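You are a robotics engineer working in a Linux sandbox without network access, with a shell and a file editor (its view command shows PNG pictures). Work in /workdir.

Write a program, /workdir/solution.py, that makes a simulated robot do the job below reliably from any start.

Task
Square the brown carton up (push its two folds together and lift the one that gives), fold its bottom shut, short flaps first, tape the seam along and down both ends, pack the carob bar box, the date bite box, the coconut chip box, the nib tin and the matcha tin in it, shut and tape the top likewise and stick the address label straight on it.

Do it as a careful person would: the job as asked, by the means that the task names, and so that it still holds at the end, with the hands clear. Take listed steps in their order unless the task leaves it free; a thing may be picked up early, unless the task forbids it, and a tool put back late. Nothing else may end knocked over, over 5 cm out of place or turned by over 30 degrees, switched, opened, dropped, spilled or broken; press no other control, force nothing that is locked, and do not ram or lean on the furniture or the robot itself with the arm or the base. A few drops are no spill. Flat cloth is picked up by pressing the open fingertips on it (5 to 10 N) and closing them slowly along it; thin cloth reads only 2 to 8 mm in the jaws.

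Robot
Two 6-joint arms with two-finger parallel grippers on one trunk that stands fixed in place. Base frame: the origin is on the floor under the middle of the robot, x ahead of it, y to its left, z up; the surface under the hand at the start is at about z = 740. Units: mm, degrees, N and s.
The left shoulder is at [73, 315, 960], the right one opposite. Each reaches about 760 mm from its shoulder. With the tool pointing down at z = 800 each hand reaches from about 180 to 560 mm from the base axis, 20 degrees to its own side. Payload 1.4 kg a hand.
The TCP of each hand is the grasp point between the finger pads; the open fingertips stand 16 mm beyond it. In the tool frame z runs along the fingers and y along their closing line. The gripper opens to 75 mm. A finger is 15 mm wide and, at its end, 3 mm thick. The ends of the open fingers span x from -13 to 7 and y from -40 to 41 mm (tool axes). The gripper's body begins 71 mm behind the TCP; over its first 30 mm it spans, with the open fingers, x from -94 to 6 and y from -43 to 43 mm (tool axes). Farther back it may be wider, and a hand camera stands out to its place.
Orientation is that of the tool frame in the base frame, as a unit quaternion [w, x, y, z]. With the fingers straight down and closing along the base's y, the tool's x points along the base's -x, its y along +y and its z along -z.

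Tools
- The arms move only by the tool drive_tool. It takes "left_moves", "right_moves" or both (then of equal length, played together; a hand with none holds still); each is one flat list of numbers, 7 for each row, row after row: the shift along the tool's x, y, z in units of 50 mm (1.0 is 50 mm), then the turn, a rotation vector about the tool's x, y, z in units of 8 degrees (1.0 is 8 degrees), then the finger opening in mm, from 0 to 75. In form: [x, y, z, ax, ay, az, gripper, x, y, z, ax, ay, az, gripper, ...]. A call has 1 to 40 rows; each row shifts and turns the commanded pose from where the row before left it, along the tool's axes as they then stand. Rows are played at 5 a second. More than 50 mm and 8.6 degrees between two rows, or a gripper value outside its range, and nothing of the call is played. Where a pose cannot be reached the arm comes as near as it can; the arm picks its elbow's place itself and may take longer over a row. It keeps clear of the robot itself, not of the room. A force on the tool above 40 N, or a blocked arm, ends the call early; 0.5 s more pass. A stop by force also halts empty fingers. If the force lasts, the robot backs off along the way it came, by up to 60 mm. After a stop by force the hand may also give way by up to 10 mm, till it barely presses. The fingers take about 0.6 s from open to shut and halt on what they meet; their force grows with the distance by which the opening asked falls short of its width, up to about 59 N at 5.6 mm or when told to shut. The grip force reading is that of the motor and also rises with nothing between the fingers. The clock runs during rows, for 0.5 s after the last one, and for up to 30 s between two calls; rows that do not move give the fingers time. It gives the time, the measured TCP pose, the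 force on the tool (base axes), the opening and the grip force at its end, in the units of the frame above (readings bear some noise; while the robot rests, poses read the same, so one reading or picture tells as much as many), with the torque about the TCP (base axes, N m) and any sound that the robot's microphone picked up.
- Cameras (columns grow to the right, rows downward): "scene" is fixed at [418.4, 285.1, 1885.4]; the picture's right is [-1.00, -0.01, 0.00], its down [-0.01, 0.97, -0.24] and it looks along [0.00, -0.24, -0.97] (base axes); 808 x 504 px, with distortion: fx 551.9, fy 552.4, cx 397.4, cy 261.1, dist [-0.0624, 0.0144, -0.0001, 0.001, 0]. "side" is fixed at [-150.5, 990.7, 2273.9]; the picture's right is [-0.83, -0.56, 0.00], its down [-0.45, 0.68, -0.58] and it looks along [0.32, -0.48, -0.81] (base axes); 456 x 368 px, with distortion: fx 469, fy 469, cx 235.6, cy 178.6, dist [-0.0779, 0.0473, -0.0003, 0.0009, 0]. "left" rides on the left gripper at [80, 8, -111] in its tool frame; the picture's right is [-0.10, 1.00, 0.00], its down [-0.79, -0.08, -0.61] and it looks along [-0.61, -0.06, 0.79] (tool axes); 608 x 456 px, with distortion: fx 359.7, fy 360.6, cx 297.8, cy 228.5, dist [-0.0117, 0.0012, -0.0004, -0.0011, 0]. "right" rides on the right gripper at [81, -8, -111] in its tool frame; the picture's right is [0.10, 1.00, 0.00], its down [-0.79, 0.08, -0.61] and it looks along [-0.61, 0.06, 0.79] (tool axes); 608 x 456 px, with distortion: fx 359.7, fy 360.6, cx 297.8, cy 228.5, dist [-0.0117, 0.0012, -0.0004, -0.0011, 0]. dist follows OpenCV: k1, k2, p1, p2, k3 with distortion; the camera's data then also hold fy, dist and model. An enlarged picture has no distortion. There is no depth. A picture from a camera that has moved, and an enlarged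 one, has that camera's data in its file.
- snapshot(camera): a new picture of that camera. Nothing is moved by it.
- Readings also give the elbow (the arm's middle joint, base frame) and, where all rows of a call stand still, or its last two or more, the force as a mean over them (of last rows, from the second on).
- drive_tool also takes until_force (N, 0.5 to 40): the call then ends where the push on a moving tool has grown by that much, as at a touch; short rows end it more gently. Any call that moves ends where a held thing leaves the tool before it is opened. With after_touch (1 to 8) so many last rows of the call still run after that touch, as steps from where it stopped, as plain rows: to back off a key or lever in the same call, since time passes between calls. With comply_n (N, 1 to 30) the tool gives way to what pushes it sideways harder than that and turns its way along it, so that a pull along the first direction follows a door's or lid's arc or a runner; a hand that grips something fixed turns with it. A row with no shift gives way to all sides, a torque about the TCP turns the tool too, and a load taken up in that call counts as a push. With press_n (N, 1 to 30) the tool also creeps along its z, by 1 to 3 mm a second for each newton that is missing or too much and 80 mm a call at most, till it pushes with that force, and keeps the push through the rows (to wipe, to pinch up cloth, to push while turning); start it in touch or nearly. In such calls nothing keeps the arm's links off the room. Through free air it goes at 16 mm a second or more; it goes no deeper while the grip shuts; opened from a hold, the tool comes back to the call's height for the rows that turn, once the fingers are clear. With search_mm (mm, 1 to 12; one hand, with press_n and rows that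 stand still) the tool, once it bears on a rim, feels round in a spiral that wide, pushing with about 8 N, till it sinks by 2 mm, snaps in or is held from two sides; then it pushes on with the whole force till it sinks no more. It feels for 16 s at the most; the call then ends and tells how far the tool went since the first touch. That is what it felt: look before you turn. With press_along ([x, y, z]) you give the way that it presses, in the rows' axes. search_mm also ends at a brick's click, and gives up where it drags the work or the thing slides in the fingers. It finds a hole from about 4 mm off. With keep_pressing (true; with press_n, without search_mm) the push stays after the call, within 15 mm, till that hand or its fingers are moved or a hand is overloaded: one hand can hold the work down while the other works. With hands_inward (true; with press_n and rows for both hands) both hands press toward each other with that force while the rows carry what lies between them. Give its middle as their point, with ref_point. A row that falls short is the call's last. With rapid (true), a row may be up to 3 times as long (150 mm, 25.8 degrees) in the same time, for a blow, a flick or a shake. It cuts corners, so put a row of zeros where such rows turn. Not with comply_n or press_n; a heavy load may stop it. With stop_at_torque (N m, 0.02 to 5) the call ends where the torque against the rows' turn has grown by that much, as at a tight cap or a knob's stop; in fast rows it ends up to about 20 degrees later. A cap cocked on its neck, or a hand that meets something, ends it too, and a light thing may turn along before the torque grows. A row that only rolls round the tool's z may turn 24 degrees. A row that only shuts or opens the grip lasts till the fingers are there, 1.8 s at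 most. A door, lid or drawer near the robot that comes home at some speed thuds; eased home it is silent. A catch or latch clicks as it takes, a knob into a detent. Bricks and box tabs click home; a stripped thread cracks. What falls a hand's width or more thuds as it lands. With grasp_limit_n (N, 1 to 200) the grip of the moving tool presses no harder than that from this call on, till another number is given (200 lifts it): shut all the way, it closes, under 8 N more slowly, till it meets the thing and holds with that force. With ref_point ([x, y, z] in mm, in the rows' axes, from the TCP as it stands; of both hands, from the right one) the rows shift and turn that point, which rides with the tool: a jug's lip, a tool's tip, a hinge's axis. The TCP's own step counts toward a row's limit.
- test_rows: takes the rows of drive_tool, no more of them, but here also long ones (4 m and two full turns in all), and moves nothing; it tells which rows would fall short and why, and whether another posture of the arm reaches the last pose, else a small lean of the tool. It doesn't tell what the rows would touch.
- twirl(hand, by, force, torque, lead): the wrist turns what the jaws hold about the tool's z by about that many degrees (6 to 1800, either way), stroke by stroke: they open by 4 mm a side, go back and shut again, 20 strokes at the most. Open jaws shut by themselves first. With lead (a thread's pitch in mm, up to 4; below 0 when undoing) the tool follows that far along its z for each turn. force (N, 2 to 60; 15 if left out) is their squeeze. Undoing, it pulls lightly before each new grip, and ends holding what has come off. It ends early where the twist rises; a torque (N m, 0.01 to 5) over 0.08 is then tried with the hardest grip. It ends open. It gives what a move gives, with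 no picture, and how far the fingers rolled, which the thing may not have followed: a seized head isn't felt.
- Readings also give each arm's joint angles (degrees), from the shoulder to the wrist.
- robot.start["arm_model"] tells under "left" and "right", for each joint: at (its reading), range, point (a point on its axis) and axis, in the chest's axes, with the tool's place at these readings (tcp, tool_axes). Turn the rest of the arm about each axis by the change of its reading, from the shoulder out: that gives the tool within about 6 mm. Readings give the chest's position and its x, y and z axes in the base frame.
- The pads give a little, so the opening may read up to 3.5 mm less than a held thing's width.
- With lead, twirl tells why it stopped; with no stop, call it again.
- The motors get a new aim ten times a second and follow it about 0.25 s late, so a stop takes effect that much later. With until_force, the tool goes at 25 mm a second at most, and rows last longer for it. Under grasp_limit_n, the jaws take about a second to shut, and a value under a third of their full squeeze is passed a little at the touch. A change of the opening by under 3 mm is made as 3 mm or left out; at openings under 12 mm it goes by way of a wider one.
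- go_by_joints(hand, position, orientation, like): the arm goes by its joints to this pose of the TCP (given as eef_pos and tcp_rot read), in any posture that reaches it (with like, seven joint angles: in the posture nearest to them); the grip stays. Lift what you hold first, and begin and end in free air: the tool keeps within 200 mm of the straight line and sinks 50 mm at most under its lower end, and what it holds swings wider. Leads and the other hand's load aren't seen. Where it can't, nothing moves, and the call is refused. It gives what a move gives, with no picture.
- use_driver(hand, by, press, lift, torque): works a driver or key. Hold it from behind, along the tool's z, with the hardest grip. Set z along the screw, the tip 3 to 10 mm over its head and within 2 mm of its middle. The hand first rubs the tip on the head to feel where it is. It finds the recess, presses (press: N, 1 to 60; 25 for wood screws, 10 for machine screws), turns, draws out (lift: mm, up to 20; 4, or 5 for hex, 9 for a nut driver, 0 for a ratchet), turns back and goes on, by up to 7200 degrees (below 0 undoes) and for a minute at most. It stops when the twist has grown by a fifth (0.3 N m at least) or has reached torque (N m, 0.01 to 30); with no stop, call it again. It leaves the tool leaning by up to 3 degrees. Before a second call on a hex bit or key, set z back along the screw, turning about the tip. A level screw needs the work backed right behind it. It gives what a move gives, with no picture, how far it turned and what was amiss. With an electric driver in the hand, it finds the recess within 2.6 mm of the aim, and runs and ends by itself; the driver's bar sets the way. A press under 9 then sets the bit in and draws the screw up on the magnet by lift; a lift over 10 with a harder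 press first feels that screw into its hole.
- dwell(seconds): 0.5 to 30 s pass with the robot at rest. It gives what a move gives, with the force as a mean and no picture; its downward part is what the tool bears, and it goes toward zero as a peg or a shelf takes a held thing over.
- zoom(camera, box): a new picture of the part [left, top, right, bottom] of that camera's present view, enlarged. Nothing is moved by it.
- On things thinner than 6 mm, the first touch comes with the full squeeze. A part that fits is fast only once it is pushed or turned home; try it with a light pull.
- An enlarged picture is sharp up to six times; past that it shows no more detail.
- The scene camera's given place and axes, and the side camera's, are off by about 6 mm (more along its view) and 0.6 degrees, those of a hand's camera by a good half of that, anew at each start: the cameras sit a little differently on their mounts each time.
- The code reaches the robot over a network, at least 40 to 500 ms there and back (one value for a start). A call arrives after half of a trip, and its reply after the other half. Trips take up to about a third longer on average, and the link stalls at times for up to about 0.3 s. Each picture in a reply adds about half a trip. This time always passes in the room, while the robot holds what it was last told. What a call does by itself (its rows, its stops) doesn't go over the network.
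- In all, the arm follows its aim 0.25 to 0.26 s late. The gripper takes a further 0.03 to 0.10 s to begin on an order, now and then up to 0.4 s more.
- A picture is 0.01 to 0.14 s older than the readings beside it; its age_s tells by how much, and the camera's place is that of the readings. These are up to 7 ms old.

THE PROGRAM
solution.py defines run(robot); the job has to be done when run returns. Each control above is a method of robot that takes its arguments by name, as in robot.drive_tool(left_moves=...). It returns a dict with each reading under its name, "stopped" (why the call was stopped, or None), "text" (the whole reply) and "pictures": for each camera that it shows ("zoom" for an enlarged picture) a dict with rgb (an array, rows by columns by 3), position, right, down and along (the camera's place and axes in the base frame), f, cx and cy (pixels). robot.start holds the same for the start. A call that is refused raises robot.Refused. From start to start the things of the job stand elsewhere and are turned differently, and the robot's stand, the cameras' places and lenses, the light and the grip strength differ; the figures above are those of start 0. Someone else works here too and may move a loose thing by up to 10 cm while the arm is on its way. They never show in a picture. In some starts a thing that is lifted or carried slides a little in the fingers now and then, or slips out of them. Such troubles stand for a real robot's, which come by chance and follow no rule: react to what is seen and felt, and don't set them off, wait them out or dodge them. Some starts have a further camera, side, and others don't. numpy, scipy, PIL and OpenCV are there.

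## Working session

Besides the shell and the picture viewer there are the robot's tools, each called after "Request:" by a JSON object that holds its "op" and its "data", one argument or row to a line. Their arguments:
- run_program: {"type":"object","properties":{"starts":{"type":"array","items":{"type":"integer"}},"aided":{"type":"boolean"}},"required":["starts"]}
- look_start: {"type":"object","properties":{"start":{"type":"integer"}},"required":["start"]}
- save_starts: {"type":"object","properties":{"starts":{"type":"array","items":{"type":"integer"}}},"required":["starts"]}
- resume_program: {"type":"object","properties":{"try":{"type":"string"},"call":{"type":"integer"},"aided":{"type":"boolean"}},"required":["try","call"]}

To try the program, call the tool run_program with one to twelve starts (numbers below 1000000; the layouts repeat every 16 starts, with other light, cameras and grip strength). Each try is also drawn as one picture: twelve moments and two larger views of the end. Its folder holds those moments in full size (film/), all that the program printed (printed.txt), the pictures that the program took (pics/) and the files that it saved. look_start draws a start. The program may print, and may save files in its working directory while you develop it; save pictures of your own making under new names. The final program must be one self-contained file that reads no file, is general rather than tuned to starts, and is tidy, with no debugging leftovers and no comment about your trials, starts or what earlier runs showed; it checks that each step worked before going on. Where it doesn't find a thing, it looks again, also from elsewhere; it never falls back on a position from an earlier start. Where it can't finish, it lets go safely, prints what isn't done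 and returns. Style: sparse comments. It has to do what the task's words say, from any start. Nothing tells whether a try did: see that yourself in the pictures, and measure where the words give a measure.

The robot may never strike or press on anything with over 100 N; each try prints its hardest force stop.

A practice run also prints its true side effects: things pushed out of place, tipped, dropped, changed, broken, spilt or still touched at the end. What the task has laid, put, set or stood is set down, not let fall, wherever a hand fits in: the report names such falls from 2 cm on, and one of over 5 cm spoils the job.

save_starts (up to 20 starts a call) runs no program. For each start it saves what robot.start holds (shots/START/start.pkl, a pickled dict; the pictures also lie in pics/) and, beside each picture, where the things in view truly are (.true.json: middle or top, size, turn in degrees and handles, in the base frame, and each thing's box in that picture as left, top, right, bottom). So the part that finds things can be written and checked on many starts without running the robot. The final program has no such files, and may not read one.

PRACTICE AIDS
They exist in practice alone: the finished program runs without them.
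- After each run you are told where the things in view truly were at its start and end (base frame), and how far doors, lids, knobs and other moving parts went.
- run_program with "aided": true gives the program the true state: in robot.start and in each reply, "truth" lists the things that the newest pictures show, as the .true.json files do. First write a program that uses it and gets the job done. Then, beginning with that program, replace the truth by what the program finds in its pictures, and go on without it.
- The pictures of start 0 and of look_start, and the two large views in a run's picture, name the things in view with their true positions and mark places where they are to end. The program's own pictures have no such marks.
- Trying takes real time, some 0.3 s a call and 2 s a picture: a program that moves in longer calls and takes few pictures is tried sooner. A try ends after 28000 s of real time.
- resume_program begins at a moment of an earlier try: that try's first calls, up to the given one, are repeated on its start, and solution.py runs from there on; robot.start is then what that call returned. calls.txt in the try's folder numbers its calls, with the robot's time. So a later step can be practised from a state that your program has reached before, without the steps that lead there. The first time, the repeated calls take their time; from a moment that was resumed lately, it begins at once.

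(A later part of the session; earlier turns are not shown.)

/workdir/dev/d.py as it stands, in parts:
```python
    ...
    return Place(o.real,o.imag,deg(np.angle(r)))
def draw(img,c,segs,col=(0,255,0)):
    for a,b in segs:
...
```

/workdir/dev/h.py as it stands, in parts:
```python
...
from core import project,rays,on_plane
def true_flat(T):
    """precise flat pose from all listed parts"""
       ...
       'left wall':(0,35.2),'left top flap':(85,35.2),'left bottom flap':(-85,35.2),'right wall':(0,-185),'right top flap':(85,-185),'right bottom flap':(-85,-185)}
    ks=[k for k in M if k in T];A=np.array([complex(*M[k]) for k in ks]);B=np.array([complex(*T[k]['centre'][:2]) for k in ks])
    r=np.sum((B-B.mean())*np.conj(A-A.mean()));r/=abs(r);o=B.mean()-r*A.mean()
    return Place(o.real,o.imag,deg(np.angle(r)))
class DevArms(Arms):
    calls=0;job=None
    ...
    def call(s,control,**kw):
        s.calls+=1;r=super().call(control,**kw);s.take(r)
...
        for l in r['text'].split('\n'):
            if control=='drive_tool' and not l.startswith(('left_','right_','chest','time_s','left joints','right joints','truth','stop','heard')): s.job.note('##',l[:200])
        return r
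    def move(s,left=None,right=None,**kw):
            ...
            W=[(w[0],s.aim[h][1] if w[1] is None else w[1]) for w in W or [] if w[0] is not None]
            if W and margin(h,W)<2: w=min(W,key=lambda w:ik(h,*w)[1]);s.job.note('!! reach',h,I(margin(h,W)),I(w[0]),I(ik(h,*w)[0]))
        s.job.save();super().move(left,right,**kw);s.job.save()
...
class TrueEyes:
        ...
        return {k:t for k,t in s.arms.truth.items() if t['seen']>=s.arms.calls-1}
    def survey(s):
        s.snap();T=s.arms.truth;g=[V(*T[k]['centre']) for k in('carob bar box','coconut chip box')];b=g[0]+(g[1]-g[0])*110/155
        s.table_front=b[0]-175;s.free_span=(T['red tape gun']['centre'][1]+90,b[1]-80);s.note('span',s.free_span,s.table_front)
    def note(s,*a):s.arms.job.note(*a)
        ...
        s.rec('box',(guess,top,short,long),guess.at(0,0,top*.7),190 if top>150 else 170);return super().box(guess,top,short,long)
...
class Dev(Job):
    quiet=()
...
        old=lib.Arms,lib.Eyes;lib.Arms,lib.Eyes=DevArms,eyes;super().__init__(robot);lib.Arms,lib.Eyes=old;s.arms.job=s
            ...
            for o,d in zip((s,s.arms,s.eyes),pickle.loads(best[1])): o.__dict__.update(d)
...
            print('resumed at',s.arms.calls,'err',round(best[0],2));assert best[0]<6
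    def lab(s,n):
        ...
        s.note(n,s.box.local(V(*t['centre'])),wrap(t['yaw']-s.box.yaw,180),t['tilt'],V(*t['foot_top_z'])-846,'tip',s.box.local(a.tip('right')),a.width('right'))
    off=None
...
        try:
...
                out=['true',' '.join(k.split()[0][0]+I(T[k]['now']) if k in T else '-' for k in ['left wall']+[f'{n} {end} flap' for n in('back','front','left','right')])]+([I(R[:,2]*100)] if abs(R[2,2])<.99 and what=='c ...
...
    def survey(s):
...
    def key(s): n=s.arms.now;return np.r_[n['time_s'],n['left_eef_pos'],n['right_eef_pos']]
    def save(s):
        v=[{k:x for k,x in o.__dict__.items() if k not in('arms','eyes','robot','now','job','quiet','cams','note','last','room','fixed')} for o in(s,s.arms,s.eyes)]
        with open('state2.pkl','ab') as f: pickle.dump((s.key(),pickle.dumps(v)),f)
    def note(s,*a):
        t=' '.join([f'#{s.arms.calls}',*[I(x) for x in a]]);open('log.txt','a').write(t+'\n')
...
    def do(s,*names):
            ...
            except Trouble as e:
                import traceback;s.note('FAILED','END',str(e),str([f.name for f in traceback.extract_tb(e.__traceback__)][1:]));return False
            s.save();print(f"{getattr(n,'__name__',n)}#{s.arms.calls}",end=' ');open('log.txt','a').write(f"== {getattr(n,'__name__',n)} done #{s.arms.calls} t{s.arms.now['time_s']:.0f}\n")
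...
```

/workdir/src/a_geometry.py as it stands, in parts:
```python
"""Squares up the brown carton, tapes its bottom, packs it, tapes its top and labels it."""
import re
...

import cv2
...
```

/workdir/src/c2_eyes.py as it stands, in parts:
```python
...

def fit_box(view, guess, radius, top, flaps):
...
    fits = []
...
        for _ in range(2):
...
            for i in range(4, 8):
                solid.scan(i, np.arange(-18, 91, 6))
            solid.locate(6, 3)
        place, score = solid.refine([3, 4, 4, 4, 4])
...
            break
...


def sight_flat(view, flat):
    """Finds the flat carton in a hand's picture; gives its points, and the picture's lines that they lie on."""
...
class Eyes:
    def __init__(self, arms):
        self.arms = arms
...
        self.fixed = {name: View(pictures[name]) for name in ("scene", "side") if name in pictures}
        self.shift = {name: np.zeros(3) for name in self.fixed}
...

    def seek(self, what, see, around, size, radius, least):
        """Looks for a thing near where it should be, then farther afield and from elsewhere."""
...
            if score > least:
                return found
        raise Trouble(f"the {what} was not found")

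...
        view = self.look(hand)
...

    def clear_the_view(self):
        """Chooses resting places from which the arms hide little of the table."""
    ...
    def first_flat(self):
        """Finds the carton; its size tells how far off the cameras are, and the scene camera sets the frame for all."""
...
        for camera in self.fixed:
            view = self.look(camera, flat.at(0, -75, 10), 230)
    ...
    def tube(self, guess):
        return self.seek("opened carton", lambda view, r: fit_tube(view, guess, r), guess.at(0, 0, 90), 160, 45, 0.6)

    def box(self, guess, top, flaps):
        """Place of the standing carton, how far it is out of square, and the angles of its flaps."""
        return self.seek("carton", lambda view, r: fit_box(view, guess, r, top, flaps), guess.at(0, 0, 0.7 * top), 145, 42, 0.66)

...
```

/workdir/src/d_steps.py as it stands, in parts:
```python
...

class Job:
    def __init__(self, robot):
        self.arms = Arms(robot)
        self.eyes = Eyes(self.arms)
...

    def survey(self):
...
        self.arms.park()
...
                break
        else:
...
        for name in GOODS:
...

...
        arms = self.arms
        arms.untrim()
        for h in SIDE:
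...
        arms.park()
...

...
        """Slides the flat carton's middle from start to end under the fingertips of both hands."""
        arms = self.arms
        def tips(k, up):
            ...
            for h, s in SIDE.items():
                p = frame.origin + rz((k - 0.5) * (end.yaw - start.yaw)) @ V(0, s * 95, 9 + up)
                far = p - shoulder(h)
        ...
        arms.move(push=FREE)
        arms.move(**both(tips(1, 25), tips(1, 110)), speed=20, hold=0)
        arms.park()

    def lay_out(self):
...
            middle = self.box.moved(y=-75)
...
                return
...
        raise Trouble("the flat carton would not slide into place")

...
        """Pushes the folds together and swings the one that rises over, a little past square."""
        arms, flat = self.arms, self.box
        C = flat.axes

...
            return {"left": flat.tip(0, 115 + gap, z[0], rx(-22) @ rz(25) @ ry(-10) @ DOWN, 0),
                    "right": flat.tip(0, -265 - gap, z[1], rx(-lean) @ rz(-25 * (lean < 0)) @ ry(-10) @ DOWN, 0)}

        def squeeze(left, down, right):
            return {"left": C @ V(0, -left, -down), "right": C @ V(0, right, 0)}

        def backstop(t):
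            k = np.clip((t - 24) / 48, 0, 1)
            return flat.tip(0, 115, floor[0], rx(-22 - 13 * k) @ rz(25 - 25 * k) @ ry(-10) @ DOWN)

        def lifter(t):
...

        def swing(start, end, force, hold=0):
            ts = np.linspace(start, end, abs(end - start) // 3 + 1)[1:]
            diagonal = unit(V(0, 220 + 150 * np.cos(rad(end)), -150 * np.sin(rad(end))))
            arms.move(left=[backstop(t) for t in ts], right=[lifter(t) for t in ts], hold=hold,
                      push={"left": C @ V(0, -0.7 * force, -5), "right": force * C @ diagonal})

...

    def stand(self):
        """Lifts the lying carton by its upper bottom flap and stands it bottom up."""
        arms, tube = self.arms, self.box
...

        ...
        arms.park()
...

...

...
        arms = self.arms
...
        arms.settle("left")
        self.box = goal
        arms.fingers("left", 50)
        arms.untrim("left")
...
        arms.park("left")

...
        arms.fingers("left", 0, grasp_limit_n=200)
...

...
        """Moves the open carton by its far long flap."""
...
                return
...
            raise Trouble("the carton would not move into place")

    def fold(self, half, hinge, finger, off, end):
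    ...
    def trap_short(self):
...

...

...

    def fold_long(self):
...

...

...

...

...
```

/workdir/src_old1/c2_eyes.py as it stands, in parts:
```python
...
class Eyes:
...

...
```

```bash
cd /workdir && cp -r src src_old1 && python - <<'E'
p='src/c2_eyes.py';s=open(p).read()
a=s.index('def fit_box(');b=s.index('def sight_flat(')
s=s[:a]+'''def fit_box(view, guess, radius, top, flaps):
    """Begins with the expected flaps, and with other shapes only if that fits badly."""
    fits = []
    for start in ([0, *flaps], [0, *flaps[:2], 0, 0], [-12, *flaps], [12, *flaps], [0, 0, 0, 50, 50], [-14, 0, 0, 0, 0], [14, 0, 0, 0, 0]):
        solid = Solid(view, lambda shear, *angles: standing(top, shear, angles), guess, start)
        solid.locate(radius, 18 if radius < 100 else 36)
        for _ in range(2):
            solid.refine([3, 5, 5, 5, 5])
            for i in range(4, 8):
                solid.scan(i, np.arange(-18, 91, 6))
            solid.locate(6, 3)
        place, score = solid.refine([3, 4, 4, 4, 4])
        fits.append(((place, solid.n[3], solid.n[4:]), score))
        if score > 0.79:
            break
    return max(fits, key=lambda fit: fit[1])


'''+s[b:]
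a=s.index('    def seek(');b=s.index('    def clear_the_view(')
s=s[:a]+'''    def seek(self, what, see, around, size, radius, least):
        """Looks for a thing near where it should be, then farther afield and from elsewhere."""
        wide = max(radius, 130)
        for camera, r in (("scene", radius), *((camera, wide) for camera in self.fixed), (None, wide)):
            view = self.look(camera, around, size + r) if camera else self.from_hand(around)
            found, score = see(view, r)
            self.arms.job.saw(what, camera, view, found, score, least)
            if score > least:
                return found
        raise Trouble(f"the {what} was not found")

    def below(self, hand, see, guess, least):
        """Where a hand that is about to take a thing sees it; None if it has gone."""
        view = self.look(hand)
        found, score = see(view, guess, 45)
        self.arms.job.saw("below", hand, view, found, score, least, guess)
        return found if score > least else None

'''+s[b:]
s=s.replace('''        guess, score = find_flat(self.look("scene"), Place(420, -60, 0), 330)
        flat = self.flat(guess if score > 0.58 else Place(420, 0, 0))
''','''        flat = self.flat(self.flat(Place(420, -20, 0), 330))
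''')
s=s.replace("guess.at(0, 0, 0.7 * top), 145, 42, 0.5)","guess.at(0, 0, 0.7 * top), 145, 42, 0.66)").replace("160, 45, 0.45)","160, 45, 0.6)")
open(p,'w').write(s)

p='src/d_steps.py';s=open(p).read()
def swap(start,end,new):
    global s
    a=s.index(start);b=s.index(end,a+1) if end else len(s);s=s[:a]+new+s[b:]
swap('class Job:','    def slide(','''class Job:
    def __init__(self, robot):
        self.arms = Arms(robot)
        self.eyes = Eyes(self.arms)
        self.top, self.flaps = TALL, np.zeros(4)

    def survey(self):
        eyes = self.eyes
        eyes.clear_the_view()
        self.arms.park()
        self.box = eyes.first_flat()
        for _ in range(3):
            learnt = all(eyes.calibrate(h, self.box) for h in SIDE)
            self.box, before = eyes.flat(self.box), self.box
            if learnt and self.box.near(before, 3, 1):
                break
        else:
            raise Trouble("the hands' cameras did not see the carton well")
        self.room = Room(eyes.look("scene"), self.box)
        walls = rim((-80, 80), (-114, 114))
        self.fold_at = self.room.nearest(FOLD_AT, walls)
        self.tape_at = self.room.nearest(TAPE_AT, np.vstack([walls, rim((-25, 25), (-195, 0))]))
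        self.gun = self.gun_home = eyes.gun(eyes.gun(Place(400, -400, 0), 330))
        self.label = eyes.label(eyes.label(Place(*self.gun.origin[:2] + V(180, 0), 0), 330))
        self.goods, near = {}, Place(400, 200, 90)
        for name in GOODS:
            near = self.goods[name] = eyes.good(name, eyes.good(name, near, 300 if len(self.goods) == 0 else 220), 20)
        self.note("places", self.fold_at, self.tape_at, self.arms.rest["left"][0], self.arms.rest["right"][0])

    def withdraw(self):
        """Lets go of the carton and takes the hands out of the way."""
        arms = self.arms
        arms.untrim()
        for h in SIDE:
            p, R = arms.pose(h)
            if np.linalg.norm(p - arms.rest[h][0]) > 60:
                with suppress(Trouble):
                    arms.go(h, (p, R, max(arms.grip[h], 30)), push=FREE[h], speed=99, spin=20, hold=3)
                    back = p - 55 * R[:, 2] + 15 * UP
                    arms.go(h, (back, R, None), (V(*back[:2], max(back[2], TABLE + self.top + 95)), R, None), speed=15, hold=0)
        arms.park()

    def attempt(self, action, *arguments):
        """Tells whether the action ran to its end; if it did not, the hands are taken away."""
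        try:
            action(*arguments)
            return True
        except Trouble as trouble:
            self.note("FAILED", action.__name__, str(trouble)[:90])
            self.withdraw()
            return False

    def see_box(self, guess=None, flaps=None):
        self.box, self.shear, self.flaps = self.eyes.box(guess or self.box, self.top, self.flaps if flaps is None else flaps)

''')
s=s.replace("def slide(self, start, end, z, half, across):","def slide(self, start, end):").replace('"""Slides a flat-topped thing from start to end under the fingertips of both hands."""','"""Slides the flat carton\'s middle from start to end under the fingertips of both hands."""')
s=s.replace("rz(across + (k - 0.5) * (end.yaw - start.yaw)) @ V(0, s * half, z + up)","rz((k - 0.5) * (end.yaw - start.yaw)) @ V(0, s * 95, 9 + up)")
s=s.replace('''tips(1, 110)), speed=20, hold=0)
''','''tips(1, 110)), speed=20, hold=0)
        arms.park()
''')
swap('    def lay_out(','    def stand(','''    def lay_out(self):
        for _ in range(10):
            middle = self.box.moved(y=-75)
            end = self.room.next_slide(middle)
            if end is None:
                return
            self.note("slide", end.moved(y=75))
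            self.attempt(self.slide, middle, end)
            self.box = self.eyes.flat(middle.towards(end, 0.7).moved(y=75), 60)
        raise Trouble("the flat carton would not slide into place")

    def raise_fold(self, lean, rise, force):
        """Pushes the folds together and swings the one that rises over, a little past square."""
        arms, flat = self.arms, self.box
        C = flat.axes

        def folds(gap, z):
            return {"left": flat.tip(0, 115 + gap, z[0], rx(-22) @ rz(25) @ ry(-10) @ DOWN, 0),
                    "right": flat.tip(0, -265 - gap, z[1], rx(-lean) @ rz(-25 * (lean < 0)) @ ry(-10) @ DOWN, 0)}

        def squeeze(left, down, right):
            return {"left": C @ V(0, -left, -down), "right": C @ V(0, right, 0)}

        def backstop(t):
            k = np.clip((t - 24) / 48, 0, 1)
            return flat.tip(0, 115, floor[0], rx(-22 - 13 * k) @ rz(25 - 25 * k) @ ry(-10) @ DOWN)

        def lifter(t):
            slant = np.interp(t, [39, 72, 102], [8, 20, 12])
            over = rx(-max(slant, t - 90)) @ UP * np.clip((t - 15) * 0.7, 0, 20)
            return flat.tip(*V(0, -113, floor[1]) + rx(-t) @ V(0, -150, 0) - over, rx(-slant) @ ry(-10 - t / 9) @ DOWN)

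        def swing(start, end, force, hold=0):
            ts = np.linspace(start, end, abs(end - start) // 3 + 1)[1:]
            diagonal = unit(V(0, 220 + 150 * np.cos(rad(end)), -150 * np.sin(rad(end))))
            arms.move(left=[backstop(t) for t in ts], right=[lifter(t) for t in ts], hold=hold,
                      push={"left": C @ V(0, -0.7 * force, -5), "right": force * C @ diagonal})

        arms.move(**both(folds(16, (150, 150))), by_joints=True, hold=0)
        arms.move(**both(folds(16, (25, 25))), hold=0)
        arms.move(**both(folds(16, (-4, -4))), speed=12)
        floor = V(*[arms.tip(h)[2] - TABLE for h in SIDE])
        z = floor + V(0, rise)
        arms.move(**both(folds(16, z)), speed=3)
        arms.move(**both(folds(0, z)), speed=4, push=squeeze(4, 3, 3))
        arms.move(hold=3, push=squeeze(12, 6, 13))
        self.note("folds", floor, *[flat.local(arms.tip(h)) for h in SIDE])
        if np.linalg.norm(arms.tip("left") - arms.tip("right")) < 352:
            raise Trouble("a finger slipped over the fold")
        arms.move(**both(folds(0, z + V(0, 8))), speed=2, hold=3, ramp=6, push=squeeze(0.86 * force, 0.37 * force, force))
        self.note("squeezed", *[flat.local(arms.tip(h)) for h in SIDE], *[arms.now[h + "_wrist_force"] for h in SIDE])
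        arms.go("right", folds(-3, z + V(0, 32))["right"], speed=3, hold=0)
        swing(15, 24, 10)
        swing(24, 51, 4)
        swing(51, 72, 3, 2)
        self.note("lag", (arms.aim["right"][0] - arms.pose("right")[0]) @ C)
        if (arms.aim["right"][0] - arms.pose("right")[0]) @ C[:, 1] > 32:
            swing(72, 15, 3)
            raise Trouble("the fold did not rise")
        swing(72, 114, 4)
        arms.shift("right", C @ V(0, 44, -32), speed=6)
        arms.dwell(7)
        self.note("over", *[flat.local(arms.tip(h)) for h in SIDE])
        p, stop = arms.aim["right"][0], backstop(114)[0]
        arms.go("right", (p + C @ V(0, -110, 50), None, None), (p + C @ V(0, -210, 60), None, None),
                speed=12, hold=0, push=FREE["right"])
        arms.move(push=FREE)
        arms.move(left=[(stop + C @ V(0, 20, 30), None, None), (stop + C @ V(0, 70, 170), None, None)],
                  right=[(p + C @ V(0, -220, 115), None, None)], hold=0)
        arms.park()

    def square(self):
        for way in ((-12, 5, 28), (-12, 4, 33), (10, 0, 30), (-12, 6, 35), (-12, 3, 30), (10, 1, 35), (-12, 7, 33), (-12, 5, 38)):
            self.lay_out()
            if self.attempt(self.raise_fold, *way):
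                with suppress(Trouble):
                    self.box, angle = self.eyes.tube(self.box)
                    if abs(angle - 90) < 18:
                        return
            self.box = self.eyes.flat(self.box, 60)
        raise Trouble("the carton would not open")

''')
s=s.replace("goal = FOLD_AT.moved(x=5, y=-5, yaw=-2)","goal = self.fold_at.moved(x=5, y=-5, yaw=-2)")
s=s.replace("self.box = self.eyes.box(goal, self.top, 0, 0)","self.see_box(goal)")
swap('    def tow(','    def fold(','''    def pinch(self, place, y, pitch, lean, r, opening=None):
        """The left hand's fingers astride the far long flap, r from its crease."""
        return place.tip(*V(76.7, y, self.top - 2) + ry(-lean) @ V(0, 0, r), along_seam(pitch, -lean), opening)

    def tow(self, goal, *hold):
        """Takes the carton, which the left hand has by a flap, to the goal and lets go."""
        arms = self.arms
        arms.go("left", *[self.pinch(self.box.towards(goal, k), *hold) for k in (0.25, 0.5, 0.75, 1)], speed=8, spin=3)
        arms.settle("left")
        self.box = goal
        arms.fingers("left", 50)
        arms.untrim("left")
        arms.go("left", self.pinch(goal, hold[0] + 15, *hold[1:3], 115), speed=12, hold=0)
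        arms.park("left")

    def drag(self, goal):
        arms, lean = self.arms, self.flaps[0]
        arms.go("left", self.pinch(self.box, 75, 35, lean, 105, 70), by_joints=True, hold=0)
        arms.go("left", self.pinch(self.box, 40, 35, lean, 45), speed=12)
        arms.fingers("left", 0, grasp_limit_n=200)
        self.tow(goal, 40, 35, lean, 45)

    def place(self, goal, mm=15, degrees=5):
        """Moves the open carton by its far long flap."""
        for i in range(4):
            if self.box.near(goal, mm + 4 * i, degrees + i):
                return
            self.attempt(self.drag, goal)
            self.see_box()
        if not self.box.near(goal, mm + 20, degrees + 6):
            raise Trouble("the carton would not move into place")

''')
s=s.replace("        self.drag(FOLD_AT, 0, 0, 25, 8)\n","").replace("        self.box = self.eyes.box(self.box, self.top, 55, 0)\n","")
swap('        def pinch(lean, r=34','        arms.go("right", bridge(105)','''        def pinch(lean, r=34, opening=0):
            return self.pinch(box, 70, 48, lean, r, opening)

''')
swap('        arms.go("left", *[pinch(LEAN, place','    def fold_long(','''        self.tow(self.tape_at, 70, 48, LEAN, 34)

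''')
s=s.replace("        self.drag(TAPE_AT, 88, LEAN)\n","")
s=s.replace('''        self.box = self.eyes.box(self.box, self.top, 88, 48)
''','''
    def fold_flaps(self):
        """Folds the short flaps, then the long ones, going by what the flaps are seen to do."""
        for _ in range(9):
            far, near, short = *self.flaps[:2], min(self.flaps[2:])
            if short < 30 and max(far, near) > 30:
                break
            if short < 30:
                self.place(self.fold_at, 25, 8)
                self.attempt(self.fold_short)
                self.see_box(flaps=[0, 0, 55, 55])
            elif short < 75 and max(far, near) < 30:
                self.place(self.fold_at, 30, 10)
                self.attempt(self.trap_short)
                self.see_box(flaps=[LEAN, 0, 88, 88])
            elif min(far, near) < 33:
                self.place(self.tape_at)
                self.attempt(self.fold_long)
                self.see_box(flaps=[48, 48, 88, 88])
            else:
                return
        raise Trouble("the flaps would not stay folded")
''')
s=s.replace("        self.eyes.gun_below(self.gun)\n",'        self.eyes.below("right", see_gun, self.gun, 0.4)\n')
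s=s.replace("self.box = self.eyes.box(self.box, self.top, 90, 90)","self.see_box(flaps=[90] * 4)")
s=s.replace("self.box = self.eyes.box(box.moved(y=28), self.top, 0, 0)","self.see_box(box.moved(y=28), [0] * 4)")
s=s.replace("good = self.eyes.good(name)\n","good = self.eyes.good(name, self.goods[name])\n")
s=s.replace("good, before = self.eyes.good(name, good), good",'good, before = self.eyes.below("left", lambda view, guess, r: see_good(view, name, guess, r), good, 0.4) or good, good')
s=s.replace("self.drag(FOLD_AT, 0, 0)","self.place(self.fold_at)").replace("self.box = self.eyes.box(self.box, self.top, 0, 0)","self.see_box()")
s=s.replace("arms, label = self.arms, self.eyes.label()","arms, label = self.arms, self.eyes.label(self.label)").replace("label = self.eyes.label(label)",'self.eyes.below("right", see_label, label, 0.4)')
open(p,'w').write(s)
p='src/a_geometry.py';s=open(p).read()
s=s.replace("import re\n","import re\nfrom contextlib import suppress\n");open(p,'w').write(s)

p='dev/h.py';s=open(p).read()
s=s.replace("STEPS='survey lay_out square stand ready_gun fold_short trap_short fold_long tape turn_over pack fold_short trap_short fold_long tape gun_back take_label lay_label press_label'.split()",
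"STEPS='survey square stand ready_gun fold_flaps tape turn_over pack fold_flaps tape gun_back take_label lay_label press_label'.split()")
s=s.replace("def __init__(s,robot,eyes=TrueEyes):","def __init__(s,robot,eyes=Eyes):")
s=s.replace("    def key(s):",'''    off=None
    def saw(s,what,cam,view,found,score,least,guess=None):
        a=s.arms;T={k:t for k,t in a.truth.items() if t['seen']>=a.calls-4};out=[];p=found if isinstance(found,Place) else found[0];t=None
        try:
            if what=='flat carton':
                t=true_flat(T)
                if (s.off is None or a.calls<12) and score>least: s.off=p.origin-t.origin
            elif 'carton' in what:
                e=TrueEyes(a);e.snap=lambda *x:T;c,yaw,R=e.fit(False);t=Place(*c[:2],yaw);end='bottom' if R[2,2]<0 else 'top'
                out=['true',' '.join(k.split()[0][0]+I(T[k]['now']) if k in T else '-' for k in ['left wall']+[f'{n} {end} flap' for n in('back','front','left','right')])]+([I(R[:,2]*100)] if abs(R[2,2])<.99 and what=='carton' else [])
            elif what=='below': t=Place(*(guess.origin-s.off)[:2],guess.yaw)
            else: k=T['red tape gun' if 'gun' in what else what];t=Place(*k['centre'][:2],k['yaw']+(0 if 'gun' in what else 90))
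        except Exception as e: pass
        err=['err',I([*(p.origin-s.off-t.origin)[:2],wrap(p.yaw-t.yaw,180)])] if t and s.off is not None else []
        s.note('saw' if score>least else 'MISSED',what,cam or 'hand',p,*([] if p is found else found[1:]),'%.2f'%score,*err,*out)
        pickle.dump(dict(what=what,cam=cam,found=found,score=score,guess=guess,truth=T,top=s.top,off=s.off,rgb=cv2.imencode('.png',view.rgb)[1],open=np.packbits(view.open>0),
            view={k:getattr(view,k) for k in('position','axes','focal','centre','dist')}),open(f'saw_{a.calls:04d}_{what.split()[-1] if what!="flat carton" else "flat"}.pkl','wb'))
    def key(s):''')
s=s.replace("'note','last')","'note','last','room','fixed')")
s=s.replace("            print('resumed at'","            d=pickle.load(open(glob.glob('/workdir/rooms/%s.pkl'%s.tag)[0],'rb'));s.room,s.eyes.fixed=d\n            print('resumed at'")
s=s.replace("    def key(s):","    def survey(s):\n        import uuid;s.tag=uuid.uuid4().hex;super().survey();pickle.dump((s.room,s.eyes.fixed),open('/workdir/rooms/%s.pkl'%s.tag,'wb'))\n    def key(s):",1)
d=open('dev/d.py').read();a=d.index('def true_flat');b=d.index('def draw')
s=s.replace("class DevArms",d[a:b]+"class DevArms")
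s=s.replace("if a[0] not in s.quiet and s.quiet!='all': print(t)","if a[0] in('FAILED',) or (a[0] not in s.quiet and s.quiet!='all'): print(t)")
s=s.replace("if r.get('stopped'):print('  STOP',s.calls,r['stopped'][:160])","if r.get('stopped'):s.job.note('STOP',r['stopped'][:160])")
s=s.replace("print('  ##',s.calls,l[:200])","s.job.note('##',l[:200])").replace("print('  !! reach',s.calls,h,I(margin(h,W)),I(w[0]),I(ik(h,*w)[0]))","s.job.note('!! reach',h,I(margin(h,W)),I(w[0]),I(ik(h,*w)[0]))")
s=s.replace("print('TROUBLE',s.arms.calls,e,[f.name for f in traceback.extract_tb(e.__traceback__)][1:]);return False","s.note('FAILED','END',str(e),str([f.name for f in traceback.extract_tb(e.__traceback__)][1:]));return False")
open(p,'w').write(s)
s=open('src/c2_eyes.py').read()
s=s.replace('''        pictures = arms.robot.start["pictures"]
''','''        pictures = arms.robot.start.get("pictures", {})
''');open('src/c2_eyes.py','w').write(s)
E
mkdir -p rooms; python build.py <<'E'
def run(robot):
    j=Dev(robot);j.quiet='all'
    j.do(*STEPS)
E
python -c "
import sys;sys.path.insert(0,'dev')
from h import *
for h in SIDE:
  for t in ((430,-20,750),(500,0,750),(340,-180,750),(350,30,750)): print(h,t,len(vantages(h,V(*t),10)))
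"
```

```text
left (430, -20, 750) 10
left (500, 0, 750) 10
left (340, -180, 750) 10
left (350, 30, 750) 10
right (430, -20, 750) 10
right (500, 0, 750) 10
right (340, -180, 750) 10
right (350, 30, 750) 10
```

Request:
{"op": "run_program", "data": {
  "starts": [9,0],
  "aided": true
}}

```text
start 9: the program ran to its end; ended at 650 s after 280 calls; force stops 1, the hardest at 40 N; side effects: none; picture: runs/101_start9/film.png
truly, at the start (base frame, mm): brown carton middle [396.0, -24.0, 742.0], turned -99.0 degrees; carob bar box middle [319.0, 270.0, 764.0], turned -92.0 degrees; brown carton inside top [352.0, -18.0, 818.0], turned -99.0 degrees; date bite box middle [399.0, 267.0, 766.0], turned -92.0 degrees; coconut chip box middle [474.0, 265.0, 766.0], turned -92.0 degrees; nib tin middle [547.0, 308.0, 767.0], turned -92.0 degrees; matcha tin middle [544.0, 218.0, 767.0], turned -92.0 degrees; address label middle [749.0, -386.0, 815.0], turned -64.0 degrees; brown carton front bottom flap middle [308.0, -11.0, 742.0], turned to 0.0 degrees (shut 90.0, open 0.0); brown carton left bottom flap middle [317.0, 23.0, 748.0], turned to 0.0 degrees (shut 90.0, open 0.0); brown carton back bottom flap middle [285.0, -159.0, 751.0], turned to 0.0 degrees (shut 90.0, open 0.0); brown carton left wall middle [401.0, 10.0, 748.0], turned to 2.0 degrees (shut 90.0, open 0.0); brown carton back wall middle [373.0, -172.0, 751.0], turned to 178.0 degrees (shut 90.0, open 0.0); brown carton front top flap middle [484.0, -38.0, 742.0], turned to 0.0 degrees (shut 90.0, open 0.0); brown carton left top flap middle [485.0, -3.0, 748.0], turned to 0.0 degrees (shut 90.0, open 0.0); brown carton back top flap middle [461.0, -186.0, 751.0], turned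 to 0.0 degrees (shut 90.0, open 0.0)
truly, at the end (base frame, mm): brown carton middle [434.0, -109.0, 866.0], turned -29.0 degrees; carob bar box middle [319.0, 270.0, 764.0], turned -92.0 degrees; brown carton inside top [471.0, -42.0, 911.0], turned -29.0 degrees; date bite box middle [399.0, 267.0, 766.0], turned -92.0 degrees; coconut chip box middle [474.0, 265.0, 766.0], turned -92.0 degrees; nib tin middle [547.0, 308.0, 767.0], turned -92.0 degrees; matcha tin middle [544.0, 218.0, 767.0], turned -92.0 degrees; address label middle [749.0, -386.0, 815.0], turned -64.0 degrees; red tape gun middle [458.0, -458.0, 777.0], turned 39.0 degrees; tape gun board middle [451.0, -445.0, 744.0], turned -77.0 degrees; brown carton front bottom flap middle [434.0, -109.0, 955.0], turned to 0.4 degrees (shut 90.0, open 0.0); snack board middle [429.0, 266.0, 744.0], turned -92.0 degrees; brown carton front top flap middle [434.0, -108.0, 778.0], turned to 1.3 degrees (shut 90.0, open 0.0)
truly, parts that move: brown carton front bottom flap turns from 90 (shut) to 0 (open) degrees: 0 at the start, -3.8 to 12.1 on the way, 0.4 at the end; brown carton left bottom flap turns from 90 (shut) to 0 (open) degrees: 0 at the start, 0 to 107.4 on the way, 65.9 at the end; brown carton back bottom flap turns from 90 (shut) to 0 (open) degrees: 0 at the start, -34.4 to 59.3 on the way, 9.4 at the end; brown carton left wall turns from 90 (shut) to 0 (open) degrees: 2 at the start, 2 to 135 on the way, 88.6 at the end; brown carton back wall turns from 90 (shut) to 0 (open) degrees: 178 at the start, 45 to 178 on the way, 91.4 at the end; brown carton front top flap turns from 90 (shut) to 0 (open) degrees: 0 at the start, -0.5 to 2.6 on the way, 1.3 at the end; brown carton left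 top flap turns from 90 (shut) to 0 (open) degrees: 0 at the start, 0 to 0.3 on the way, 0.3 at the end; brown carton back top flap turns from 90 (shut) to 0 (open) degrees: 0 at the start, -1 to 4.4 on the way, -0.3 at the end
survey#70 #75 FAILED raise_fold stopped in row 5 (right hand): the force on the tool passed its limit at 40 N (the reading
square#104 stand#116 ready_gun#132 #280 FAILED END the carton would not move into place ['fold_flaps', 'place']

start 0: the program crashed; ended at 7 s after 5 calls; force stops 0; side effects: none; picture: runs/101_start0/film.png
truly, at the start (base frame, mm): carob bar box middle [330.0, 310.0, 764.0], turned -88.0 degrees; brown carton inside top [448.0, 59.0, 818.0], turned -115.0 degrees; date bite box middle [410.0, 313.0, 766.0], turned -88.0 degrees; coconut chip box middle [485.0, 315.0, 766.0], turned -88.0 degrees; nib tin middle [555.0, 363.0, 767.0], turned -88.0 degrees; matcha tin middle [558.0, 273.0, 767.0], turned -88.0 degrees; address label middle [726.0, -340.0, 815.0], turned -100.0 degrees; brown carton back bottom flap middle [345.0, -59.0, 751.0], turned to 0.0 degrees (shut 90.0, open 0.0); brown carton back wall middle [426.0, -96.0, 751.0], turned to 178.0 degrees (shut 90.0, open 0.0); brown carton front bottom flap middle [408.0, 77.0, 742.0], turned to 0.0 degrees (shut 90.0, open 0.0); brown carton left bottom flap middle [427.0, 107.0, 748.0], turned to 0.0 degrees (shut 90.0, open 0.0); brown carton back top flap middle [506.0, -134.0, 751.0], turned to 0.0 degrees (shut 90.0, open 0.0); brown carton left wall middle [504.0, 72.0, 748.0], turned to 2.0 degrees (shut 90.0, open 0.0); brown carton front top flap middle [569.0, 2.0, 742.0], turned to 0.0 degrees (shut 90.0, open 0.0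); brown carton left top flap middle [581.0, 36.0, 748.0], turned to 0.0 degrees (shut 90.0, open 0.0); snack board middle [440.0, 314.0, 744.0], turned -88.0 degrees
truly, at the end (base frame, mm): brown carton middle [489.0, 40.0, 742.0], turned -115.0 degrees; carob bar box middle [330.0, 310.0, 764.0], turned -88.0 degrees; brown carton inside top [448.0, 59.0, 818.0], turned -115.0 degrees; date bite box middle [410.0, 313.0, 766.0], turned -88.0 degrees; coconut chip box middle [485.0, 315.0, 766.0], turned -88.0 degrees; nib tin middle [555.0, 363.0, 767.0], turned -88.0 degrees; matcha tin middle [558.0, 273.0, 767.0], turned -88.0 degrees; address label middle [726.0, -340.0, 815.0], turned -100.0 degrees; red tape gun middle [447.0, -353.0, 777.0], turned -4.0 degrees; tape gun board middle [450.0, -347.0, 744.0], turned -104.0 degrees; snack board middle [440.0, 314.0, 744.0], turned -88.0 degrees; brown carton right wall middle [411.0, -128.0, 744.0], turned to 2.0 degrees (shut 90.0, open 0.0); brown carton right top flap middle [488.0, -164.0, 744.0], turned to -0.0 degrees (shut 90.0, open 0.0)
truly, parts that move: brown carton back bottom flap turns from 90 (shut) to 0 (open) degrees: 0 at the start, 0 to 0 on the way, 0 at the end; brown carton back wall turns from 90 (shut) to 0 (open) degrees: 178 at the start, 178 to 178 on the way, 178 at the end; brown carton front bottom flap turns from 90 (shut) to 0 (open) degrees: 0 at the start, 0 to 0 on the way, 0 at the end; brown carton left bottom flap turns from 90 (shut) to 0 (open) degrees: 0 at the start, 0 to 0 on the way, 0 at the end; brown carton back top flap turns from 90 (shut) to 0 (open) degrees: 0 at the start, 0 to 0 on the way, 0 at the end; brown carton left wall turns from 90 (shut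) to 0 (open) degrees: 2 at the start, 2 to 2 on the way, 2 at the end; brown carton front top flap turns from 90 (shut) to 0 (open) degrees: 0 at the start, 0 to 0 on the way, 0 at the end; brown carton left top flap turns from 90 (shut) to 0 (open) degrees: 0 at the start, 0 to 0 on the way, 0 at the end
/workdir/dev/h.py:20: RuntimeWarning: invalid value encountered in scalar divide
  r=np.sum((B-B.mean())*np.conj(A-A.mean()));r/=abs(r);o=B.mean()-r*A.mean()
Traceback (most recent call last):
  File "solution.py", line 5, in run
    j.do(*STEPS)
    ~~~~^^^^^^^^
  File "/workdir/dev/h.py", line 156, in do
    try: n() if callable(n) else getattr(s,n)()
                                 ~~~~~~~~~~~~^^
  File "/workdir/dev/h.py", line 146, in survey
    import uuid;s.tag=uuid.uuid4().hex;super().survey();pickle.dump((s.room,s.eyes.fixed),open('/workdir/rooms/%s.pkl'%s.tag,'wb'))
                                       ~~~~~~~~~~~~~~^^
  File "/workdir/dev/lib.py", line 1039, in survey
    self.box = eyes.first_flat()
               ~~~~~~~~~~~~~~~^^
  File "/workdir/dev/lib.py", line 957, in first_flat
    flat = self.flat(self.flat(Place(420, -20, 0), 330))
  File "/workdir/dev/lib.py", line 953, in flat
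    return self.seek("flat carton", lambda view, r: find_flat(view, guess.moved(y=-40), r), guess.at(0, -75, 10), 190, radius, 0.58)
           ~~~~~~~~~^^^^^^^^^^^^^^^^^^^^^^^^^^^^^^^^^^^^^^^^^^^^^^^^^^^^^^^^^^^^^^^^^^^^^^^^^^^^^^^^^^^^^^^^^^^^^^^^^^^^^^^^^^^^^^^^
  File "/workdir/dev/lib.py", line 925, in seek
    self.arms.job.saw(what, camera, view, found, score, least)
    ~~~~~~~~~~~~~~~~~^^^^^^^^^^^^^^^^^^^^^^^^^^^^^^^^^^^^^^^^^
  File "/workdir/dev/h.py", line 141, in saw
    err=['err',I([*(p.origin-s.off-t.origin)[:2],wrap(p.yaw-t.yaw,180)])] if t and s.off is not None else []
               ~^^^^^^^^^^^^^^^^^^^^^^^^^^^^^^^^^^^^^^^^^^^^^^^^^^^^^^^^
  File "/workdir/dev/h.py", line 11, in I
    return ','.join(str(int(round(x))) for x in np.atleast_1d(v))
           ~~~~~~~~^^^^^^^^^^^^^^^^^^^^^^^^^^^^^^^^^^^^^^^^^^^^^^
  File "/workdir/dev/h.py", line 11, in <genexpr>
    return ','.join(str(int(round(x))) for x in np.atleast_1d(v))
                            ~~~~~^^^
ValueError: cannot convert float NaN to integer
```

```bash
cd /workdir && cat runs/101_start9/log.txt | cut -c1-170 | head -90; cat runs/101_start0/log.txt
```

```text
#4 saw flat carton scene 411,-26,-9 0.78 err 0,0,0
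#5 saw flat carton scene 411,-26,-9 0.71 err 0,0,0
#30 build left 8 8,11,8,11,8,9,10,12 0,-1,1,2,1,2,26,-5,-4,-1,-2,0,3,3,-6,0,0,0
#53 build right 6 7,6,7,6,10,15 -1,-2,1,0,-1,-2,21,6,2,1,0,0,-2,0,1,0,0,0
#55 saw flat carton scene 411,-26,-9 0.78 err 0,0,0
#57 saw tape gun scene 464,-452,21 0.83 err -2,1,-2
#58 saw tape gun scene 464,-452,22 0.83 err -2,1,-1
#59 saw address label scene 761,-390,26 0.89 err -3,-2,0
#60 saw address label scene 760,-390,25 0.89 err -4,-2,-1
#61 saw carob bar box scene 336,266,178 0.74 err 2,-2,0
#62 saw carob bar box scene 335,266,178 0.76 err 1,-2,0
#63 saw date bite box scene 415,263,178 0.67 err 1,-2,0
#64 saw date bite box scene 415,263,178 0.68 err 1,-2,0
#65 saw coconut chip box scene 490,260,177 0.69 err 1,-3,-1
#66 saw coconut chip box scene 490,260,177 0.70 err 1,-3,-1
#67 saw nib tin scene 563,302,177 0.74 err 1,-4,-1
#68 saw nib tin scene 563,302,177 0.73 err 1,-4,-1
#69 saw matcha tin scene 560,213,177 0.64 err 1,-3,-1
#70 saw matcha tin scene 559,213,177 0.70 err 0,-3,-1
#70 places 390,-8,17 445,-20,60 211,480,1020 264,-418,1020
== survey done #70 t89
#73 STOP stopped in row 5 (right hand): the force on the tool passed its limit at 40 N (the readings are from after the stop); the commanded pose is now the measured one
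#75 FAILED raise_fold stopped in row 5 (right hand): the force on the tool passed its limit at 40 N (the reading
#83 saw flat carton scene 415,-7,-7 0.77 err 0,0,0
#89 folds 6,5 -6,106,7 3,-258,10
#90 squeezed -7,101,7 0,-252,21 0,26,13 -2,-29,-3
#94 lag 6,19,-8
#97 over -6,110,6 -11,-63,108
#104 saw opened carton scene 405,-29,-10 91 0.82 err 0,-3,0 true l92 b0 - l0 r0
== square done #104 t180
#108 flap 3
#116 saw carton scene 370,-8,15 -3 4,-1,0,1 0.90 err 0,-1,0 true l89 b2 f0 l0 r0
== stand done #116 t208
#120 saw below right 475,-445,22 0.74 err 11,7,0
#122 handle 22
#132 saw tape gun scene 469,-461,38 0.84 err -4,-1,-1
== ready_gun done #132 t235
#137 fold 14 10/11 2,0/2,0
#138 fold 24 16/15 3,1/3,1
#139 fold 29 18/20 5,3/5,1
#140 fold 32 23/27 6,3/5,2
#141 fold 37 30/33 7,4/6,2
#142 fold 44 41/41 7,5/5,3
#143 fold 55 53/54 7,5/5,3
#144 fold 67 68/66 6,5/5,3
#145 fold 80 80/78 5,5/4,4
#146 fold 92 92/91 5,5/4,3
#147 fold 104 103/102 4,3/4,1
#152 saw carton scene 370,-9,15 -3 4,-1,56,57 0.90 err 0,-1,0 true l89 b2 f0 l55 r55
#158 ## the right forearm leant on something, up to 4 N
#159 ## the right forearm leant on something, up to 4 N
#160 ## the right forearm leant on something, up to 4 N
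#161 ## the right forearm leant on something, up to 5 N
#162 ## the right forearm leant on something, up to 8 N
#175 saw carton scene 442,-25,60 0 21,-2,76,90 0.86 err -1,-1,0 true l89 b19 f-1 l78 r85
#180 fold 14 13/13 2,0/2,0
#181 fold 27 13/19 4,0/3,1
#182 fold 27 14/19 6,0/4,2
#183 fold 28 16/19 8,0/5,2
#184 fold 30 18/19 10,1/7,3
#185 fold 32 20/19 12,1/9,4
#186 fold 33 21/19 14,1/11,5
#187 fold 33 23/20 16,1/13,6
#188 fold 34 25/21 17,1/16,6
#189 fold 35 27/22 17,1/17,6
#194 saw carton scene 434,-41,60 0 29,1,79,91 0.85 err -1,-1,0 true l89 b27 f1 l82 r86
#204 MISSED carton scene 427,-40,46 14 26,19,77,70 0.51 err 12,49,-30 true l89 b28 f1 l82 r86
#205 saw carton scene 416,-90,76 2 28,2,59,16 0.79 err 1,-1,0 true l89 b28 f1 l82 r86
#205 !! reach left -6 339,-49,1021 64,48,32,94,134,38
#215 saw carton scene 442,-25,60 -1 30,1,63,28 0.81 err 0,0,0 true l88 b28 f1 l81 r87
#220 fold 14 17/14 1,0/1,0
#221 fold 28 18/23 2,0/2,1
#222 fold 32 20/24 4,0/3,2
#223 fold 34 22/25 6,0/4,4
#224 fold 36 25/26 8,0/6,5
#225 fold 39 30/26 10,0/8,6
#226 fold 40 34/28 10,1/10,6
#227 fold 42 39/31 10,1/12,6
#228 fold 45 45/41 10,1/12,6
#229 fold 55 63/60 7,-1/10,4
#230 fold 74 94/91 2,-2/6,3
#235 MISSED carton scene 460,-5,61 1 -8,37,58,88 0.66 err -23,-43,0 true l90 b29 f1 l85 r83
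#236 saw carton scene 483,37,60 0 31,0,81,86 0.90 err 113,67,60 true - - f1 - -
#246 saw carton scene 460,-44,87 0 32,0,76,89 0.87 err -2,-1,0 true l89 b30 f1 l83 r86
#246 !! reach left -19 377,-24,1017 58,59,15,107,136,45
#256 MISSED carton scene 420,-56,63 18 31,0,79,85 0.44 err -15,64,-47 true l89 b30 f1 l83 r86
#257 MISSED carton scene 438,-154,31 -13 6,-12,34,-6 0.62 err 2,-34,-78 true l89 b30 f1 l83 r86
#258 saw carton side 514,-130,39 -14 -1,44,15,32 0.71 err 78,-9,-70 true l89 b30 f1 l83 -
#258 !! reach left -15 523,-14,1035 32,55,15,76,78,-15
#259 !! reach left -14 544,-43,975 33,63,15,69,79,-14
#4 saw flat carton scene 504,46,-25 0.81 err 0,0,0
```

```bash
cd /workdir && sed -i 's/^    ks=\[k for k in M if k in T\];A=np.array(\[complex/    assert sum(k in T for k in M)>1\n&/' dev/h.py && grep -n "assert sum" dev/h.py; sed -n 176,182p runs/101_start9/calls.txt | cut -c1-200; python build.py <<'E'
def run(robot):
    j=Dev(robot);a=j.arms
    P=j.box.at(0,0,200)
    j.view('side',P,230,'a');j.view('scene',P,230,'b');j.view('right',P,0,'c');j.view('left',P,0,'d')
    for h in SIDE: j.note(h,j.box.local(a.tip(h)),j.box.local(a.reading(h)[0]+16*a.reading(h)[1][:,2]+j.off),a.joints(h),a.now[h+'_wrist_force'])
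E
```

```text
19:    assert sum(k in T for k in M)>1
176 325.2 s drive_tool
177 327.4 s drive_tool
178 328.3 s drive_tool
179 329.9 s drive_tool
180 331.1 s drive_tool
181 332.3 s drive_tool
182 333.3 s drive_tool
```

Request:
{"op": "resume_program", "data": {
  "try": "101_start9",
  "call": 186,
  "aided": true
}}

```text
start 9: the program ran to its end; ended at 338 s after 6 calls; force stops 1, the hardest at 40 N; side effects: parcel back bottom is still touched; parcel front bottom is still touched; picture: runs/102_start9/film.png
truly, at the start (base frame, mm): brown carton middle [396.0, -24.0, 742.0], turned -99.0 degrees; carob bar box middle [319.0, 270.0, 764.0], turned -92.0 degrees; brown carton inside top [352.0, -18.0, 818.0], turned -99.0 degrees; date bite box middle [399.0, 267.0, 766.0], turned -92.0 degrees; coconut chip box middle [474.0, 265.0, 766.0], turned -92.0 degrees; nib tin middle [547.0, 308.0, 767.0], turned -92.0 degrees; matcha tin middle [544.0, 218.0, 767.0], turned -92.0 degrees; address label middle [749.0, -386.0, 815.0], turned -64.0 degrees; brown carton front bottom flap middle [308.0, -11.0, 742.0], turned to 0.0 degrees (shut 90.0, open 0.0); brown carton left bottom flap middle [317.0, 23.0, 748.0], turned to 0.0 degrees (shut 90.0, open 0.0); brown carton back bottom flap middle [285.0, -159.0, 751.0], turned to 0.0 degrees (shut 90.0, open 0.0); brown carton left wall middle [401.0, 10.0, 748.0], turned to 2.0 degrees (shut 90.0, open 0.0); brown carton back wall middle [373.0, -172.0, 751.0], turned to 178.0 degrees (shut 90.0, open 0.0); brown carton front top flap middle [484.0, -38.0, 742.0], turned to 0.0 degrees (shut 90.0, open 0.0); brown carton left top flap middle [485.0, -3.0, 748.0], turned to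 0.0 degrees (shut 90.0, open 0.0); brown carton back top flap middle [461.0, -186.0, 751.0], turned to 0.0 degrees (shut 90.0, open 0.0)
truly, at the end (base frame, mm): brown carton middle [390.0, -84.0, 866.0], turned -30.0 degrees; carob bar box middle [319.0, 270.0, 764.0], turned -92.0 degrees; brown carton inside top [429.0, -17.0, 911.0], turned -30.0 degrees; date bite box middle [399.0, 267.0, 766.0], turned -92.0 degrees; coconut chip box middle [474.0, 265.0, 766.0], turned -92.0 degrees; nib tin middle [547.0, 308.0, 767.0], turned -92.0 degrees; matcha tin middle [544.0, 218.0, 767.0], turned -92.0 degrees; address label middle [749.0, -386.0, 815.0], turned -64.0 degrees; brown carton front bottom flap middle [394.0, -78.0, 955.0], turned to 10.4 degrees (shut 90.0, open 0.0); brown carton back bottom flap middle [462.0, 34.0, 952.0], turned to 24.3 degrees (shut 90.0, open 0.0); brown carton left bottom flap middle [366.0, 19.0, 920.0], turned to 80.3 degrees (shut 90.0, open 0.0); brown carton back wall middle [470.0, 48.0, 866.0], turned to 91.2 degrees (shut 90.0, open 0.0); brown carton left wall middle [333.0, 38.0, 866.0], turned to 88.7 degrees (shut 90.0, open 0.0); brown carton right bottom flap middle [494.0, -54.0, 916.0], turned to 85.6 degrees (shut 90.0, open 0.0); brown carton front top flap middle [391.0, -82.0, 778.0], turned to 2.4 degrees (shut 90.0, open 0.0); brown carton right wall middle [527.0, -74.0, 866.0], turned to 88.7 degrees (shut 90.0, open 0.0)
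truly, parts that move: brown carton front bottom flap turns from 90 (shut) to 0 (open) degrees: 0 at the start, -3.8 to 10.4 on the way, 10.4 at the end; brown carton left bottom flap turns from 90 (shut) to 0 (open) degrees: 0 at the start, 0 to 107.4 on the way, 80.3 at the end; brown carton back bottom flap turns from 90 (shut) to 0 (open) degrees: 0 at the start, -34.4 to 59.3 on the way, 24.3 at the end; brown carton left wall turns from 90 (shut) to 0 (open) degrees: 2 at the start, 2 to 135 on the way, 88.7 at the end; brown carton back wall turns from 90 (shut) to 0 (open) degrees: 178 at the start, 45 to 178 on the way, 91.2 at the end; brown carton front top flap turns from 90 (shut) to 0 (open) degrees: 0 at the start, -5.3 to 5.3 on the way, 2.4 at the end; brown carton left top flap turns from 90 (shut) to 0 (open) degrees: 0 at the start, 0 to 0.3 on the way, 0.3 at the end; brown carton back top flap turns from 90 (shut) to 0 (open) degrees: 0 at the start, -0.5 to 4.4 on the way, -0.5 at the end
resumed at 186 err 0.6
#192 left 61,36,233 60,36,231 24,20,86,45,65,5 10,10,7
#192 right -66,35,230 -65,41,225 36,6,100,46,78,-20 -10,-13,0
```

```bash
cd /workdir && cat mont.py; cd runs/102_start9 && ls && cd ../.. && python - <<'E'
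import sys;sys.path.insert(0,'dev')
from d import *
sheet([np.array(Image.open(f'runs/102_start9/{n}.png')) for n in 'abcd'],2,600)
E
```

```text
import sys,glob,os
from PIL import Image,ImageDraw
# mont.py cols width names...   (names relative to the newest run unless they hold a slash)
run=os.environ.get('RUN') or sorted(glob.glob('/workdir/runs/*'))[-1]
cols,w=int(sys.argv[1]),int(sys.argv[2]);fs=[]
for n in sys.argv[3:]:
    fs+=sorted(glob.glob(n if '/' in n else f'{run}/{n}.png'))
ims=[Image.open(f).convert('RGB') for f in fs]
ims=[i.resize((w,round(i.height*w/i.width)),Image.LANCZOS) for i in ims]
h=max(i.height for i in ims);rows=-(-len(ims)//cols)
W=Image.new('RGB',(cols*w,rows*h))
for k,(i,f) in enumerate(zip(ims,fs)):
    W.paste(i,((k%cols)*w,(k//cols)*h));ImageDraw.Draw(W).text(((k%cols)*w+3,(k//cols)*h+2),os.path.basename(f)[:-4],fill=(255,255,0),stroke_width=1,stroke_fill=(0,0,0))
W.save('/workdir/pics/m.png');print(run,W.size)
a.pkl
a.png
b.pkl
b.png
c.pkl
c.png
calls.txt
d.pkl
d.png
film
film.png
log.txt
pics
printed.txt
solution.py
```

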